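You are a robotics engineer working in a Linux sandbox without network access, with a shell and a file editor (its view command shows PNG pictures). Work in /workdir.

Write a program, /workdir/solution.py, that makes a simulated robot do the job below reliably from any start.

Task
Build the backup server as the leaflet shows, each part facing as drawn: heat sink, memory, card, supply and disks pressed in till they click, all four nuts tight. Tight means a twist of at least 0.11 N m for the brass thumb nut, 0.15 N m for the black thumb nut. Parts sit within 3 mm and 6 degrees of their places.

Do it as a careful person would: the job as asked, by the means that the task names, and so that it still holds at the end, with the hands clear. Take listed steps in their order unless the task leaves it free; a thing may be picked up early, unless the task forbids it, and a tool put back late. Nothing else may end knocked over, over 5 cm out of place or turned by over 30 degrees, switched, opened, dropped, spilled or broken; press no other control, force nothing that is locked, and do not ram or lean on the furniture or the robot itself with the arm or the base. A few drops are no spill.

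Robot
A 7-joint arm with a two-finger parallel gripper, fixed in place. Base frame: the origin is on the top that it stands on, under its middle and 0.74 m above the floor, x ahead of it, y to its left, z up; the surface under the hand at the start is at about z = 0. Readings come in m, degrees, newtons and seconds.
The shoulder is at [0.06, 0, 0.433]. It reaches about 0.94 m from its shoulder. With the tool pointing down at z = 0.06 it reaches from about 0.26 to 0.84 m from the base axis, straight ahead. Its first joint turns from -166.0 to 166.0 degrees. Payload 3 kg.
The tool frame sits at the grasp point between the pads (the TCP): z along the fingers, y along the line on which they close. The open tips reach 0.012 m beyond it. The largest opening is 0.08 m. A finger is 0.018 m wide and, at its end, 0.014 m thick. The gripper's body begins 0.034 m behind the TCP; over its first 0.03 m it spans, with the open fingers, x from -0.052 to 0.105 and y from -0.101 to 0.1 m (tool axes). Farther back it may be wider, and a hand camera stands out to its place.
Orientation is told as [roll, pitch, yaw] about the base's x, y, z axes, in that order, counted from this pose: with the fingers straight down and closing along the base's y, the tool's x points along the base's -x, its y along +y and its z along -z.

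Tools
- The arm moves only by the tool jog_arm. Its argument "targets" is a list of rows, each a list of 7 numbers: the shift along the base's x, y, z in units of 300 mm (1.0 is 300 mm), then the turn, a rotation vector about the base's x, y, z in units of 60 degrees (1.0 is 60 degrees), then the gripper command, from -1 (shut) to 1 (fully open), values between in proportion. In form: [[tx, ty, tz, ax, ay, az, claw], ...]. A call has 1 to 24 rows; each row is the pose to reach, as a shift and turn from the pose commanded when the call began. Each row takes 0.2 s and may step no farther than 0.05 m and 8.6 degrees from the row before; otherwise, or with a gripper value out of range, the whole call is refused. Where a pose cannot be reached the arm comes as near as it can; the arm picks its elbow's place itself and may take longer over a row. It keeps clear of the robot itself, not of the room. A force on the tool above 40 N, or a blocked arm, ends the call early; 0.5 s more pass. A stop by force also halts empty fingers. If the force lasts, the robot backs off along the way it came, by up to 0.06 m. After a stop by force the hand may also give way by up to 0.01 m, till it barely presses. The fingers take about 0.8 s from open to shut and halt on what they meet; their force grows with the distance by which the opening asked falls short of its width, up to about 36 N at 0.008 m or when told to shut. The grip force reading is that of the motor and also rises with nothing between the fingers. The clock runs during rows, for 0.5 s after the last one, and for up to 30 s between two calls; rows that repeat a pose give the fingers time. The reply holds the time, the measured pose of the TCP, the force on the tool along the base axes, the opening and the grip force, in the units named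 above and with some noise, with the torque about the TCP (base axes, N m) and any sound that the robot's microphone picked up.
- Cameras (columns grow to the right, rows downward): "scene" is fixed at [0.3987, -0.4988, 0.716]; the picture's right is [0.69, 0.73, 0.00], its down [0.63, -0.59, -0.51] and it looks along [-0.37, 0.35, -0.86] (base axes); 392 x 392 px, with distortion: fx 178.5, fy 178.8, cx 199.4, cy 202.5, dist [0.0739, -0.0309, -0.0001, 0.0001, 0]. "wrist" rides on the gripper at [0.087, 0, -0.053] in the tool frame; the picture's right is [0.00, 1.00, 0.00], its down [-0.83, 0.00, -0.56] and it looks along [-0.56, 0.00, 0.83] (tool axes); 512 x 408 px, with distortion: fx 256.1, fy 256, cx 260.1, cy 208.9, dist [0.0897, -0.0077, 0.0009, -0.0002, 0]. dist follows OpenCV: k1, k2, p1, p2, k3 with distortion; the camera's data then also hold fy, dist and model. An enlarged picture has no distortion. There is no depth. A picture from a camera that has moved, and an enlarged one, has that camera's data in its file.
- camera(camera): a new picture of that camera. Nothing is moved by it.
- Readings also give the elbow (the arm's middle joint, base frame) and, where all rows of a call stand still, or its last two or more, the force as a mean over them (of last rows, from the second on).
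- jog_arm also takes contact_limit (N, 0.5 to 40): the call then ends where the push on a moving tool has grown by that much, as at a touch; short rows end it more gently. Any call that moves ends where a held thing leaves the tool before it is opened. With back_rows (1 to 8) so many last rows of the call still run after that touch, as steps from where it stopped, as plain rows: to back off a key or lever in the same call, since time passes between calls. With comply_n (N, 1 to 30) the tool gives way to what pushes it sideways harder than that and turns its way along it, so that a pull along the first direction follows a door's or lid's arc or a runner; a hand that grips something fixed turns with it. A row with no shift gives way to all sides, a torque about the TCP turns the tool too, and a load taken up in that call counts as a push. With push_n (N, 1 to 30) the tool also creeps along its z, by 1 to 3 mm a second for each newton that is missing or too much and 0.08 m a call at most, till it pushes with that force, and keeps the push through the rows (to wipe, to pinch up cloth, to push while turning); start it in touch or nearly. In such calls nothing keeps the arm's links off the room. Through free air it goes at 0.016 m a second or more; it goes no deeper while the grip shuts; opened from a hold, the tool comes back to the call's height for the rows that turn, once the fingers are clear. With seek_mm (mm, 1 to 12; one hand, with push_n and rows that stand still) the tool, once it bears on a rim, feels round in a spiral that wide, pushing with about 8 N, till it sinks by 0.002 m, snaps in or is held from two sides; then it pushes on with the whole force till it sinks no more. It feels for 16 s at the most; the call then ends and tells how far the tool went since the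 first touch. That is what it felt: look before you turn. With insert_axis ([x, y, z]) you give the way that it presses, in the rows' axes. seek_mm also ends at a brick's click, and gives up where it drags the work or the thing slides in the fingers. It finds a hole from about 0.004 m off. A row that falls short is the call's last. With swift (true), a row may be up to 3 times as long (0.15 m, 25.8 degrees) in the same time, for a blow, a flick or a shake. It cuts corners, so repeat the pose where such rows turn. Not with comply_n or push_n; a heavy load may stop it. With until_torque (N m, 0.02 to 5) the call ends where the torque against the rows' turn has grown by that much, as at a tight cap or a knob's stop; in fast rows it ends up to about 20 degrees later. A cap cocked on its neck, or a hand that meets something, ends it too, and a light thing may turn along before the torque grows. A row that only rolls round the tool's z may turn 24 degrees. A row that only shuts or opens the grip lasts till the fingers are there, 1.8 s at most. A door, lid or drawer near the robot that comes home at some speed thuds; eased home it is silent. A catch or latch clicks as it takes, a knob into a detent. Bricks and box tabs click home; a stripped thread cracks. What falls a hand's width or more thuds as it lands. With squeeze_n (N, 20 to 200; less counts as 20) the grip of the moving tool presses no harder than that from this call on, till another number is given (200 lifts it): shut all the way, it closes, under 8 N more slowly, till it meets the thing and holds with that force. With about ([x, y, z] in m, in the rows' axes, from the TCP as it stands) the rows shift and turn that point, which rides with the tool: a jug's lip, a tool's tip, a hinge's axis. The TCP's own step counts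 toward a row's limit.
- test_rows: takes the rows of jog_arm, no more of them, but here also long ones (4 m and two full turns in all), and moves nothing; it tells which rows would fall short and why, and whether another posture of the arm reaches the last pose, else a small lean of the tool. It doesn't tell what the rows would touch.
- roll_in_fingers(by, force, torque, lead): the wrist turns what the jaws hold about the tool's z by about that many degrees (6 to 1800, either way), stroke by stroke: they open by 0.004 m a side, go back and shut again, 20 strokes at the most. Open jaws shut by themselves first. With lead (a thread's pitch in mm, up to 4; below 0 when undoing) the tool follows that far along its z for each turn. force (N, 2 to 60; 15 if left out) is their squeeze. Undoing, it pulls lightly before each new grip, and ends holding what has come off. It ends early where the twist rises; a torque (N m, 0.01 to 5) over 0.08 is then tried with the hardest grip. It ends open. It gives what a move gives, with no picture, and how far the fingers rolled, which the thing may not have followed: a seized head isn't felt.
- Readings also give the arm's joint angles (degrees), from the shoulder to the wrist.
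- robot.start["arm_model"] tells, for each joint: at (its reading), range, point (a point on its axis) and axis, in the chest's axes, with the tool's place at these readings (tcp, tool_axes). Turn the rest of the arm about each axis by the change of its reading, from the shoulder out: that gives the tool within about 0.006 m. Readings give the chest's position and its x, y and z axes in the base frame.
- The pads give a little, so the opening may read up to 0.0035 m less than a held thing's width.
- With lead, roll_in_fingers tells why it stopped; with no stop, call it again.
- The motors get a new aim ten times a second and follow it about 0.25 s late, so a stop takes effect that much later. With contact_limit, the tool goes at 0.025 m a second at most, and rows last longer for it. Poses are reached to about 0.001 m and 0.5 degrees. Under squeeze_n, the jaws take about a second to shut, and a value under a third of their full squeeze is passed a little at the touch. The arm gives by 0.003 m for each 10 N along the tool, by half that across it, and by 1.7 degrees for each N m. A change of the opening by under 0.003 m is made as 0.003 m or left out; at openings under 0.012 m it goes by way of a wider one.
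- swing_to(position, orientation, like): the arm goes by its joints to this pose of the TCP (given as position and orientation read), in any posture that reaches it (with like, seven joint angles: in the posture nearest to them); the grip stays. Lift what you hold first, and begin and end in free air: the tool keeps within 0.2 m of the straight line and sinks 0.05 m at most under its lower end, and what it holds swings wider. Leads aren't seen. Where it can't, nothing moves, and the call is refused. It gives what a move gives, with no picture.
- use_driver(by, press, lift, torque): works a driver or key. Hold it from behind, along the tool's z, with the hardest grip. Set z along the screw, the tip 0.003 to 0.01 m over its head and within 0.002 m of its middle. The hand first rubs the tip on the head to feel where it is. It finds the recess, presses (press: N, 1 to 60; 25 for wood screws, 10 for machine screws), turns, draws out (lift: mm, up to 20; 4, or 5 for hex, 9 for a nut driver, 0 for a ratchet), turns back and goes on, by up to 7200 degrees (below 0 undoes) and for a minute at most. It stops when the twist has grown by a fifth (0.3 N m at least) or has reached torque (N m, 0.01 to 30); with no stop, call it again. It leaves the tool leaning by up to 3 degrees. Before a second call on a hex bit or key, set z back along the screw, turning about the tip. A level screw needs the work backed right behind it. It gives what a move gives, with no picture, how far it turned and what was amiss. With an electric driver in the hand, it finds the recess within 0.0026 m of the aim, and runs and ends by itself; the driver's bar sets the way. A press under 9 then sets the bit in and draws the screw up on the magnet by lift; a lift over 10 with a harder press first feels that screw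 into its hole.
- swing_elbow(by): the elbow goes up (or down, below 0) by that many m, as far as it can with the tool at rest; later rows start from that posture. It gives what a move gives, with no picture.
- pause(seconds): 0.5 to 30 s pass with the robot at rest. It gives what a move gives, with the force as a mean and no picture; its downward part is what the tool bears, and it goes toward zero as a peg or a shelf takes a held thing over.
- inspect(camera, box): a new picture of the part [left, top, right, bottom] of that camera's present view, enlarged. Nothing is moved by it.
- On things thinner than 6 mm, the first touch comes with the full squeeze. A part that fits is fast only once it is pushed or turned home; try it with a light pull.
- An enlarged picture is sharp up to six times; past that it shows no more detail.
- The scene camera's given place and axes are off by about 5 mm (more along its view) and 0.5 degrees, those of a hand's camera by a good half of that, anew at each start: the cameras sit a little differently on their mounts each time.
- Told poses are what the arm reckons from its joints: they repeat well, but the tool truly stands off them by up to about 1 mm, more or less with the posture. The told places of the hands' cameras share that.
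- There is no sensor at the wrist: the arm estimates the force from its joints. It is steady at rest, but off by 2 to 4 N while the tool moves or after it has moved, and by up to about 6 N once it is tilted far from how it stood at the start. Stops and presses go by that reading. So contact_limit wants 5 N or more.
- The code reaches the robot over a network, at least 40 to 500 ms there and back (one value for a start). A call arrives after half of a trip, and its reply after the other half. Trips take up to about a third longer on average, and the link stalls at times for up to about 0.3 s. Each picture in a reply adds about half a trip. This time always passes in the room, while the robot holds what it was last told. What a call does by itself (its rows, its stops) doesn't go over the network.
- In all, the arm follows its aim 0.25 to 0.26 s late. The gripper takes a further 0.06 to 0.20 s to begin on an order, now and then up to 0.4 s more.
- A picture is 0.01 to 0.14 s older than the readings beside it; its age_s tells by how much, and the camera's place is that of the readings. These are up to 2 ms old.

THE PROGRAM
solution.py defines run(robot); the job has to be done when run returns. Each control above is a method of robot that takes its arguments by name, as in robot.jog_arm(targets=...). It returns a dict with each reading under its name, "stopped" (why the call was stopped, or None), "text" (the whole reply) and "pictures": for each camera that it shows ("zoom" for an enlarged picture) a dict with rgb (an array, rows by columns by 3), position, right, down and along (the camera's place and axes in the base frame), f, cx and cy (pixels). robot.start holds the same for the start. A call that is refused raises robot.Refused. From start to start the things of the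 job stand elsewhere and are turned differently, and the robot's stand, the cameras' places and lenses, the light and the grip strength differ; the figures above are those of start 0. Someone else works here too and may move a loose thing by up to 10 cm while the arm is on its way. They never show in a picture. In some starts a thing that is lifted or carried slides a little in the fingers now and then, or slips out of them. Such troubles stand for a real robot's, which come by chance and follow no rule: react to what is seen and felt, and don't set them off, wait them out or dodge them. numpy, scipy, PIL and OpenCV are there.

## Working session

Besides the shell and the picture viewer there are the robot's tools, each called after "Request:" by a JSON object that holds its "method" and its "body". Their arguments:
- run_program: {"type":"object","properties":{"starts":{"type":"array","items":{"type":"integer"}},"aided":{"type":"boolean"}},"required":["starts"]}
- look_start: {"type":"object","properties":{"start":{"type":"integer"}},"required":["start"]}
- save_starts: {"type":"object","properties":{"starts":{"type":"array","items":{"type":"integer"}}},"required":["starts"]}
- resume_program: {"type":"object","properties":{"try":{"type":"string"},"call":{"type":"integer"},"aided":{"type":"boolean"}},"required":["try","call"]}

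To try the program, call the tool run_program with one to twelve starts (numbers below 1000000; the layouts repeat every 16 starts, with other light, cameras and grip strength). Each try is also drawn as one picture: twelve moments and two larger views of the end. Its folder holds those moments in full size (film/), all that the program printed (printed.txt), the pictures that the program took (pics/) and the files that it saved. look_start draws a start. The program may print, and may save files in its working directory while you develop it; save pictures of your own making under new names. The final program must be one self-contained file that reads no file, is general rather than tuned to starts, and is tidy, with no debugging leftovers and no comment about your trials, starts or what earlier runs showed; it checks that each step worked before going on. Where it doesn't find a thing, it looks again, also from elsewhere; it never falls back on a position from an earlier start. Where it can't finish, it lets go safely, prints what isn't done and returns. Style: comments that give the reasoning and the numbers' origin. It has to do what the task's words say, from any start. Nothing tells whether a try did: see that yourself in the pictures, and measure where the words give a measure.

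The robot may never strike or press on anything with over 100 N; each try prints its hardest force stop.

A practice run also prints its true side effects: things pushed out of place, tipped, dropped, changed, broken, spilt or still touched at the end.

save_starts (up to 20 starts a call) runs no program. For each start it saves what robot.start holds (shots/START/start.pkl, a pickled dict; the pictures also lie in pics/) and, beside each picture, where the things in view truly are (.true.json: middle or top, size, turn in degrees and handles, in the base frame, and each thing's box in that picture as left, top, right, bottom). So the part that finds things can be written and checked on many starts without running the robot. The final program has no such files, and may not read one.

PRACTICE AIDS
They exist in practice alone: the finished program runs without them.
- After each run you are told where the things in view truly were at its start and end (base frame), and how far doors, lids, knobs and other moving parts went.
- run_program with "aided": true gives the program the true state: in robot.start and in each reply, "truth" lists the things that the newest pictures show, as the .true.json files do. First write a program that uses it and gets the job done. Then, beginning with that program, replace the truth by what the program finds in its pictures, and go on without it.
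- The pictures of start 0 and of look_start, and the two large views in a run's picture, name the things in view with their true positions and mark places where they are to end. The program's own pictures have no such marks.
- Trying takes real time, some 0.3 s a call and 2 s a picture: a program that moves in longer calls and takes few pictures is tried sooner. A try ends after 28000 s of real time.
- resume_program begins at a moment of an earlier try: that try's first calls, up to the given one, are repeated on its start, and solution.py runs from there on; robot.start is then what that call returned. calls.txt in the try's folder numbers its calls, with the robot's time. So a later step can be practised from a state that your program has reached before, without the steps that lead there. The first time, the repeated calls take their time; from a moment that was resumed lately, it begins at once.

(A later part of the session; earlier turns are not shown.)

```bash
cd /workdir && ls && wc -l src/*.py dev/*.py && ls runs | tail -20
```

```text
dev
pics
runs
shots
solution.py
src
start0
   125 src/10_geometry.py
   285 src/20_arm.py
   431 src/30_vision.py
   134 src/40_parts.py
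   215 src/45_scene.py
    17 dev/b_board.py
     6 dev/b_board2.py
    28 dev/b_ch.py
    25 dev/b_ch2.py
     7 dev/b_ch3.py
    37 dev/b_parts.py
    44 dev/base.py
    68 dev/bundle.py
    37 dev/colstat.py
    15 dev/debug.py
    99 dev/explore.py
    21 dev/geo.py
    30 dev/kin.py
    37 dev/lib.py
    16 dev/mont.py
    20 dev/ortho.py
     5 dev/p_survey.py
    16 dev/survey_world.py
    16 dev/t_cal.py
    22 dev/t_leaf.py
    20 dev/t_search.py
  1776 total
002_start1
003_start1
004_start1
005_start1
006_start9
007_start9
008_start3
009_start3
010_start9
011_start9
012_start9
013_start1
014_start13
014_start7
014_start8
014_start9
015_start18
015_start20
015_start24
```

```bash
cd /workdir && cat src/10_geometry.py src/20_arm.py
```

```text
import itertools
import math

import cv2
import numpy as np
from scipy.optimize import least_squares
from scipy.spatial.transform import Rotation

# Lengths are in metres and angles in degrees; part drawings are in millimetres.
MM = 0.001
X, Y, Z = np.eye(3)
SIDES = (1, -1)


class Trouble(Exception):
    """A step did not work out; the caller may try again."""


def rot(axis, degrees):
    """Rotation matrices about x, y or z (axis 0, 1 or 2) for any array of angles."""
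    angle = np.radians(np.asarray(degrees, float))
    i, j = (axis + 1) % 3, (axis + 2) % 3
    R = np.zeros(angle.shape + (3, 3))
    R[..., axis, axis] = 1
    R[..., i, i] = R[..., j, j] = np.cos(angle)
    R[..., j, i] = np.sin(angle)
    R[..., i, j] = -np.sin(angle)
    return R


def turn_by(rotation_vector):
    return Rotation.from_rotvec(rotation_vector, degrees=True).as_matrix()


def turn_between(first, second):
    """The rotation vector, in the outer frame, that takes one orientation to another."""
    return Rotation.from_matrix(second @ first.T).as_rotvec(degrees=True)


def wrap(degrees, period=360):
    return (degrees + period / 2) % period - period / 2


def norm(v):
    return np.linalg.norm(v, axis=-1)


def unit(v):
    return v / np.maximum(norm(v), 1e-12)[..., None]


class Pose:
    """A rigid placement; `@` chains poses or places points."""

    def __init__(self, t=(0, 0, 0), R=np.eye(3)):
        self.t, self.R = np.array(t, float), np.array(R, float)

    def __matmul__(self, other):
        if isinstance(other, Pose):
            return Pose(self.t + self.R @ other.t, self.R @ other.R)
        return np.asarray(other) @ self.R.T + self.t

    @property
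    def inv(self):
        return Pose(-self.R.T @ self.t, self.R.T)

    @property
    def yaw(self):
        return math.degrees(math.atan2(self.R[1, 0], self.R[0, 0]))

    @property
    def tilt(self):
        return math.degrees(math.acos(np.clip(self.R[2, 2], -1, 1)))

    def shifted(self, by):
        return Pose(self.t + by, self.R)

    def towards(self, other, share):
        return Pose(self.t + share * (other.t - self.t), turn_by(share * turn_between(self.R, other.R)) @ self.R)


def at(x, y, z, yaw=0):
    """A pose given in millimetres."""
    return Pose(np.array([x, y, z]) * MM, rot(2, yaw))


class Boxes:
    """Oriented boxes: centres, axes (as columns) and half sizes."""

    def __init__(self, centres, axes, halves):
        self.centres, self.axes, self.halves = centres, axes, halves

    @staticmethod
    def of(spans):
        """From rows of (x0, x1, y0, y1, z0, z1) in millimetres."""
        spans = np.array(spans, float).reshape(-1, 3, 2) * MM
        return Boxes(spans.mean(2), np.tile(np.eye(3), (len(spans), 1, 1)), abs(spans[..., 1] - spans[..., 0]) / 2)

    @staticmethod
    def join(sets):
        sets = list(sets) + [Boxes.of([])]
        return Boxes(*(np.concatenate([getattr(s, name) for s in sets]) for name in ("centres", "axes", "halves")))

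    def placed(self, pose):
        return Boxes(pose @ self.centres, pose.R @ self.axes, self.halves)

    def gaps(self, origins, turns, others, far=0.04):
        """For each placement of these boxes, a lower bound (at most `far`) on their distance to the others."""
        centres = origins[:, None] + np.einsum("nij,mj->nmi", turns, self.centres)
        local = np.einsum("kji,nmkj->nmki", others.axes, centres[:, :, None] - others.centres, optimize=True)
        rough = norm(np.maximum(abs(local) - others.halves, 0)) - norm(self.halves)[:, None]
        n, m, k = np.nonzero(rough < far)
        # Separating-axis test in the frame of the other box: six face normals and nine edge pairs.
        mine = others.axes[k].transpose(0, 2, 1) @ turns[n] @ self.axes[m]
        edges = mine.transpose(0, 2, 1)
        crossed = np.cross(np.eye(3)[None, :, None], edges[:, None]).reshape(-1, 9, 3)
        crossed = np.where(norm(crossed)[..., None] > 1e-3, unit(crossed), X)
        normals = np.concatenate([np.broadcast_to(np.eye(3), edges.shape), edges, crossed], 1)
        apart = (abs(normals @ local[n, m, k][..., None]) - abs(normals) @ others.halves[k][..., None]
                 - abs(normals @ mine) @ self.halves[m][..., None])
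        result = np.full(len(origins), far)
        np.minimum.at(result, n, apart[..., 0].max(1))
        return result


# ---------------------------------------------------------------------------------------------------------------------
# The arm: kinematics, clearance and motion
# ---------------------------------------------------------------------------------------------------------------------

# Link offsets and joint ranges as robot.start["arm_model"] gives them, reduced to the all-zero posture.
SHOULDER = np.array([0.06, 0, 0.433])
UPPER_ARM = np.array([0.0825, 0, 0.316])
FOREARM = np.array([-0.0825, 0, 0.384])
WRIST_TO_TCP = np.array([-0.088, 0, 0.207])
JOINT_RANGE = np.array([[-164, 164], [-99, 99], [-164, 164], [6, 174], [-164, 164], [-33, 179], [-209, 119]], float)
DOWN = np.diag([-1.0, 1, -1])  # the tool's axes at orientation [0, 0, 0]
FULL_OPENING = 0.08

# Outlines, from the data sheet and pictures of the robot. Tool frame: palm (two steps), box on its back, camera,
# camera strut, flange, handle, cable plug.
HAND = Boxes.of([(-21, 21, -102, 102, -55, -34), (-29, 29, -103, 103, -100, -55), (-53, -20, -19, 19, -73, -34),
                 (74, 111, -15, 15, -80, -46), (25, 80, -6, 6, -97, -65), (-45, 45, -45, 45, -160, -100),
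                 (0, 75, -80, 0, -138, -102), (-35, 0, 0, 112, -118, -78)])
WRIST = Boxes.of([(-135, 50, -60, 60, -55, 55)])  # in the frame after joint 6
LOWER_FOREARM = Boxes.of([(-55, 55, -125, 125, -200, 55)])  # in the frame after joint 5
# The mounting plate overhangs the table; on it stand the foot and the column. The arm itself keeps about 10 mm off
# them, which these sizes include.
PLATE = Boxes.of([(-300, 148, -146, 216, 52, 108)])
COLUMN_RADIUS, COLUMN_HEIGHTS = 0.078, (0.10, 0.50)


def fingers(opening):
    """Pad and two steps of the slanted shank of each finger, in the tool frame."""
    half = opening / MM / 2
    steps = [(9, 0, 14, -9, 12), (9.5, 6, 22, -22, -9), (10.5, 14, 27, -34, -22)]
    return Boxes.of([(-x, x, side * (half + y0), side * (half + y1), z0, z1)
                     for side in (1, -1) for x, y0, y1, z0, z1 in steps])


def tool_turn(yaw, lean=0):
    """Tool axes for a yaw, leaning about the closing line; a positive lean raises the camera."""
    return rot(2, yaw) @ rot(1, lean) @ DOWN


def forward(q):
    """TCP, tool axes, wrist centre and the axes after joints 5 and 6, for an array of postures."""
    upper = rot(2, q[..., 0]) @ rot(1, q[..., 1]) @ rot(2, q[..., 2])
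    fore = upper @ rot(1, q[..., 3])
    wrist = SHOULDER + upper @ UPPER_ARM + fore @ FOREARM
    fifth = fore @ rot(2, q[..., 4])
    sixth = fifth @ rot(1, q[..., 5])
    return wrist + sixth @ WRIST_TO_TCP, sixth @ rot(2, q[..., 6]), wrist, fifth, sixth


def postures(pose, step=3.0):
    """All postures that reach a pose: joint 7 is swept, the rest follows in closed form."""
    q7 = np.arange(*JOINT_RANGE[6], step)
    sixth = pose.R @ rot(2, -q7)
    to_shoulder = SHOULDER - pose.t + sixth @ WRIST_TO_TCP
    a, b = norm(UPPER_ARM), norm(FOREARM)
    found = []
    with np.errstate(invalid="ignore"):
        q4 = np.degrees(np.arccos((norm(to_shoulder) ** 2 - a * a - b * b) / (2 * a * b))
                        + math.atan2(UPPER_ARM[0], UPPER_ARM[2]) - math.atan2(FOREARM[0], FOREARM[2]))
        from_fore = -(FOREARM + rot(1, -q4) @ UPPER_ARM)
        from_sixth = np.einsum("nji,nj->ni", sixth, to_shoulder)
        spread = np.arccos(from_fore[:, 2] / np.hypot(from_sixth[:, 0], from_sixth[:, 2]))
        for wrist_side in (1, -1):
            q6 = wrap(np.degrees(wrist_side * spread - np.arctan2(from_sixth[:, 0], from_sixth[:, 2])))
            v = np.einsum("nij,nj->ni", rot(1, q6), from_sixth)
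            q5 = wrap(np.degrees(np.arctan2(from_fore[:, 1], from_fore[:, 0]) - np.arctan2(v[:, 1], v[:, 0])))
            upper = sixth @ rot(1, -q6) @ rot(2, -q5) @ rot(1, -q4)
            for s in (1, -1):
                q1, q2, q3 = np.degrees([np.arctan2(s * upper[:, 1, 2], s * upper[:, 0, 2]),
                                         s * np.arccos(np.clip(upper[:, 2, 2], -1, 1)),
                                         np.arctan2(s * upper[:, 2, 1], -s * upper[:, 2, 0])])
                found.append(np.stack([q1, q2, q3, q4, q5, q6, q7], 1))
        found = np.concatenate(found)
        return found[joint_room(found) > 0.5]


def joint_room(q):
    return np.minimum(q - JOINT_RANGE[:, 0], JOINT_RANGE[:, 1] - q).min(-1)


def body_gaps(boxes, origins, turns):
    """Distance of tool-frame boxes from the robot's own plate and column."""
    gaps = boxes.gaps(origins, turns, PLATE)
    axis = np.c_[np.tile(SHOULDER[:2], (17, 1)), np.linspace(*COLUMN_HEIGHTS, 17)]
    local = np.einsum("nji,nkj->nki", turns, axis - origins[:, None])
    local = np.einsum("mji,nkmj->nkmi", boxes.axes, local[:, :, None] - boxes.centres)
    return np.minimum(gaps, norm(np.maximum(abs(local) - boxes.halves, 0)).min((1, 2)) - COLUMN_RADIUS)


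def stack(poses):
    return np.array([p.t for p in poses]), np.array([p.R for p in poses])


def line(first, last, spacing=0.01):
    count = 2 + int(max(norm(last.t - first.t) / spacing, norm(turn_between(first.R, last.R)) / 5))
    return [first.towards(last, share) for share in np.linspace(0, 1, count)]


class Clearance:
    """How much room the arm has among given obstacles, with a given opening and load (tool frame)."""

    def __init__(self, obstacles, opening, load=None):
        self.obstacles = obstacles
        self.moving = Boxes.join([HAND, fingers(opening)] + ([] if load is None else [load]))

    def of_tool(self, poses):
        """The least gap over these poses of the tool. Room to the robot counts 10 mm extra, which PLATE includes."""
        origins, turns = stack(poses)
        return min(self.moving.gaps(origins, turns, self.obstacles).min(),
                   body_gaps(self.moving, origins, turns).min() * 3 + 0.004)

    def of_links(self, q):
        _, _, wrist, fifth, sixth = forward(q)
        return np.minimum.reduce([WRIST.gaps(wrist, sixth, self.obstacles), body_gaps(WRIST, wrist, sixth) + 0.03,
                                  LOWER_FOREARM.gaps(wrist, fifth, self.obstacles)])

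    def of_postures(self, q):
        tcp, turns = forward(q)[:2]
        return np.minimum.reduce([self.moving.gaps(tcp, turns, self.obstacles), self.of_links(q),
                                  body_gaps(self.moving, tcp, turns) + 0.01])


def posture_choices(poses, near):
    """Postures for the first pose, best first, from which the following poses can be reached in the same manner."""
    start = postures(poses[0])
    room = joint_room(start)
    for pose in poses[1:]:
        later = postures(pose)
        if not len(start) or not len(later):
            return start[:0], room[:0]
        # Joints 1 and 3 trade off freely while the upper arm is upright, so the wrist and elbow tell the manner.
        change = abs(start[:, None, 3:] - later[None, :, 3:]).max(2)
        change = np.maximum(change, abs(start[:, None, :3] - later[None, :, :3]).max(2) / 3)
        room = np.minimum(room, np.where(change < 35, joint_room(later)[None] - change / 20, -1).max(1))
    cost = (-12 * np.minimum(room, 12) + 0.25 * abs(start - near).max(1) + 2 * np.maximum(abs(start[:, 1]) - 50, 0)
            + 0.3 * abs(start[:, 2]))
    order = np.argsort(cost)
    order = order[room[order] > 0]
    return start[order], room[order]


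def joint_line(first, last, spacing=2.5):
    return np.linspace(first, last, 2 + int(abs(last - first).max() / spacing))


def plan_path(start, goal, clearance, random):
    """Corner postures of a clear path in joint space, or None. Wide berths are tried first."""
    ends = np.array([start, goal])
    end_tcp, end_turns = forward(ends)[:2]
    end_gaps = clearance.of_postures(ends)
    least_down = min(0.7, -end_turns[:, 2, 2].max() - 0.1)  # the tool stays within 45 degrees of pointing down

    def clear(q, berth):
        tcp, turns = forward(q)[:2]
        # An end may itself lie closer to something; the berth asked for grows with the distance from it.
        wanted = np.minimum(berth, (end_gaps - 0.002 + 0.15 * norm(tcp[:, None] - end_tcp)).min(1))
        return (-turns[:, 2, 2]).min() > least_down and (clearance.of_postures(q) >= wanted).all()

    def free(a, b, berth):
        q = joint_line(a, b)
        return clear(q[::4], berth) and clear(q, berth)

    def sample():
        q = start + (goal - start) * random.uniform(-0.1, 1.1)
        q += random.normal(0, 1, 7) * [15, 12, 15, 10, 20, 15, 25] * random.uniform(0.3, 2) - [0, 8, 0, 4, 0, 0, 0]
        return np.clip(q, JOINT_RANGE[:, 0] + 3, JOINT_RANGE[:, 1] - 3)

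    for berth, rounds in ((0.03, 120), (0.018, 250), (0.010, 400)):
        if free(start, goal, berth):
            return [goal]
        trees = [[start]], [[goal]]  # each entry is the path from that end to a node
        for _ in range(rounds):
            q = sample()
            if not clear(q[None], berth):
                continue
            links = []
            for tree in trees:
                nearest = sorted(tree, key=lambda path: norm(path[-1] - q) + 10 * len(path))[:2]
                links.append(next((path for path in nearest if free(path[-1], q, berth)), None))
                if links[-1]:
                    tree.append(links[-1] + [q])
            if all(links):
                path, corners = links[0] + [q] + links[1][::-1], []
                while len(path) > 1:
                    skip = next(i for i in range(len(path) - 1, 0, -1) if i == 1 or free(path[0], path[i], berth))
                    path = path[skip:]
                    corners.append(path[0])
                return corners
    return None


class Arm:
    """The robot's controls, with the commanded pose kept track of."""

    def __init__(self, robot):
        self.robot = robot
        self.random = np.random.default_rng(0)
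        self.opening = FULL_OPENING  # as commanded
        self.heard = ""
        self.note(robot.start)
        self.aim = self.pose

    def note(self, reply):
        self.reply = reply
        if "position" in reply:
            turn = Rotation.from_euler("xyz", reply["orientation"], degrees=True).as_matrix()
            self.pose = Pose(reply["position"], turn @ DOWN)
            self.q = np.array(reply["joint angles"])
            self.width = reply["width"]
            self.force = np.array(reply.get("mean force", reply["ft_force"]))
        return reply

    def rows(self, poses):
        claw = 2 * self.opening / FULL_OPENING - 1
        return [[*map(float, (p.t - self.aim.t) / 0.3), *map(float, turn_between(self.aim.R, p.R) / 60), float(claw)]
                for p in poses]

    def run_rows(self, poses, **options):
        """One jog_arm call through these poses; returns why it stopped early, or None."""
        reply = self.note(self.robot.jog_arm(targets=self.rows(poses), **options))
        self.heard += reply["text"]
        self.aim = self.pose if reply["stopped"] or "out of reach" in reply["text"] else poses[-1]
        return reply["stopped"]

    def move(self, goal, step=0.02, hold=1, **options):
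        """Goes along a straight line; returns why it stopped early, or None."""
        start = self.aim
        count = math.ceil(max(norm(goal.t - start.t) / step, norm(turn_between(start.R, goal.R)) / 7, 1))
        poses = [start.towards(goal, (i + 1) / count) for i in range(count)] + [goal] * hold
        for first in range(0, len(poses), 24):
            stopped = self.run_rows(poses[first:first + 24], **options)
            if stopped or self.aim is self.pose:
                return stopped or "out of reach"
        return None

    def can_follow(self, poses):
        return "fall short" not in self.robot.test_rows(targets=self.rows(poses))["text"]

    def set_opening(self, opening, squeeze=200):
        self.opening = opening
        self.run_rows([self.aim] * 2, squeeze_n=squeeze)

    def swing(self, goal_q):
        """Follows the straight line in joint space, in stretches mild enough for swing_to to take them directly."""
        while True:
            q = joint_line(self.q, goal_q)
            tcp, turns = forward(q)[:2]

            def mild(i):
                chord = np.linspace(tcp[0], tcp[i], i + 1)
                return (abs(q[i] - q[0]).max() < 100 and norm(tcp[:i + 1] - chord).max() < 0.1
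                        and tcp[:i + 1, 2].min() > chord[:, 2].min() - 0.025)

            end = next(i for i in range(len(q) - 1, 0, -1) if i == 1 or mild(i))
            orientation = Rotation.from_matrix(turns[end] @ DOWN).as_euler("xyz", degrees=True)
            reply = self.note(self.robot.swing_to(position=tcp[end].tolist(), orientation=orientation.tolist(),
                                                  like=q[end].tolist()))
            self.heard += reply["text"]
            self.aim = self.pose if reply["stopped"] else Pose(tcp[end], turns[end])
            if reply["stopped"] or end == len(q) - 1:
                return reply["stopped"]

    def travel(self, poses, clearance):
        """Goes to the first pose through free air, in a posture that can go on along the others."""
        choices = posture_choices(poses, self.q)[0]
        if len(choices):
            choices = choices[clearance.of_links(choices) > 0.012]
        for _ in range(4):
            if not len(choices):
                break
            goal = choices[0]
            choices = choices[abs(choices - goal)[:, 4:].max(1) > 12]
            try:
                for corner in plan_path(self.q, goal, clearance, self.random) or []:
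                    stopped = self.swing(corner)
                    if stopped:
                        raise Trouble("stopped on the way: " + stopped)
            except self.robot.Refused:
                continue
            arrived = norm(self.aim.t - poses[0].t) < 0.001 and norm(turn_between(self.aim.R, poses[0].R)) < 1
            if arrived and (len(poses) == 1 or self.can_follow(poses[1:])):
                return
        raise Trouble("found no clear way to " + np.array2string(poses[0].t, precision=3))
```

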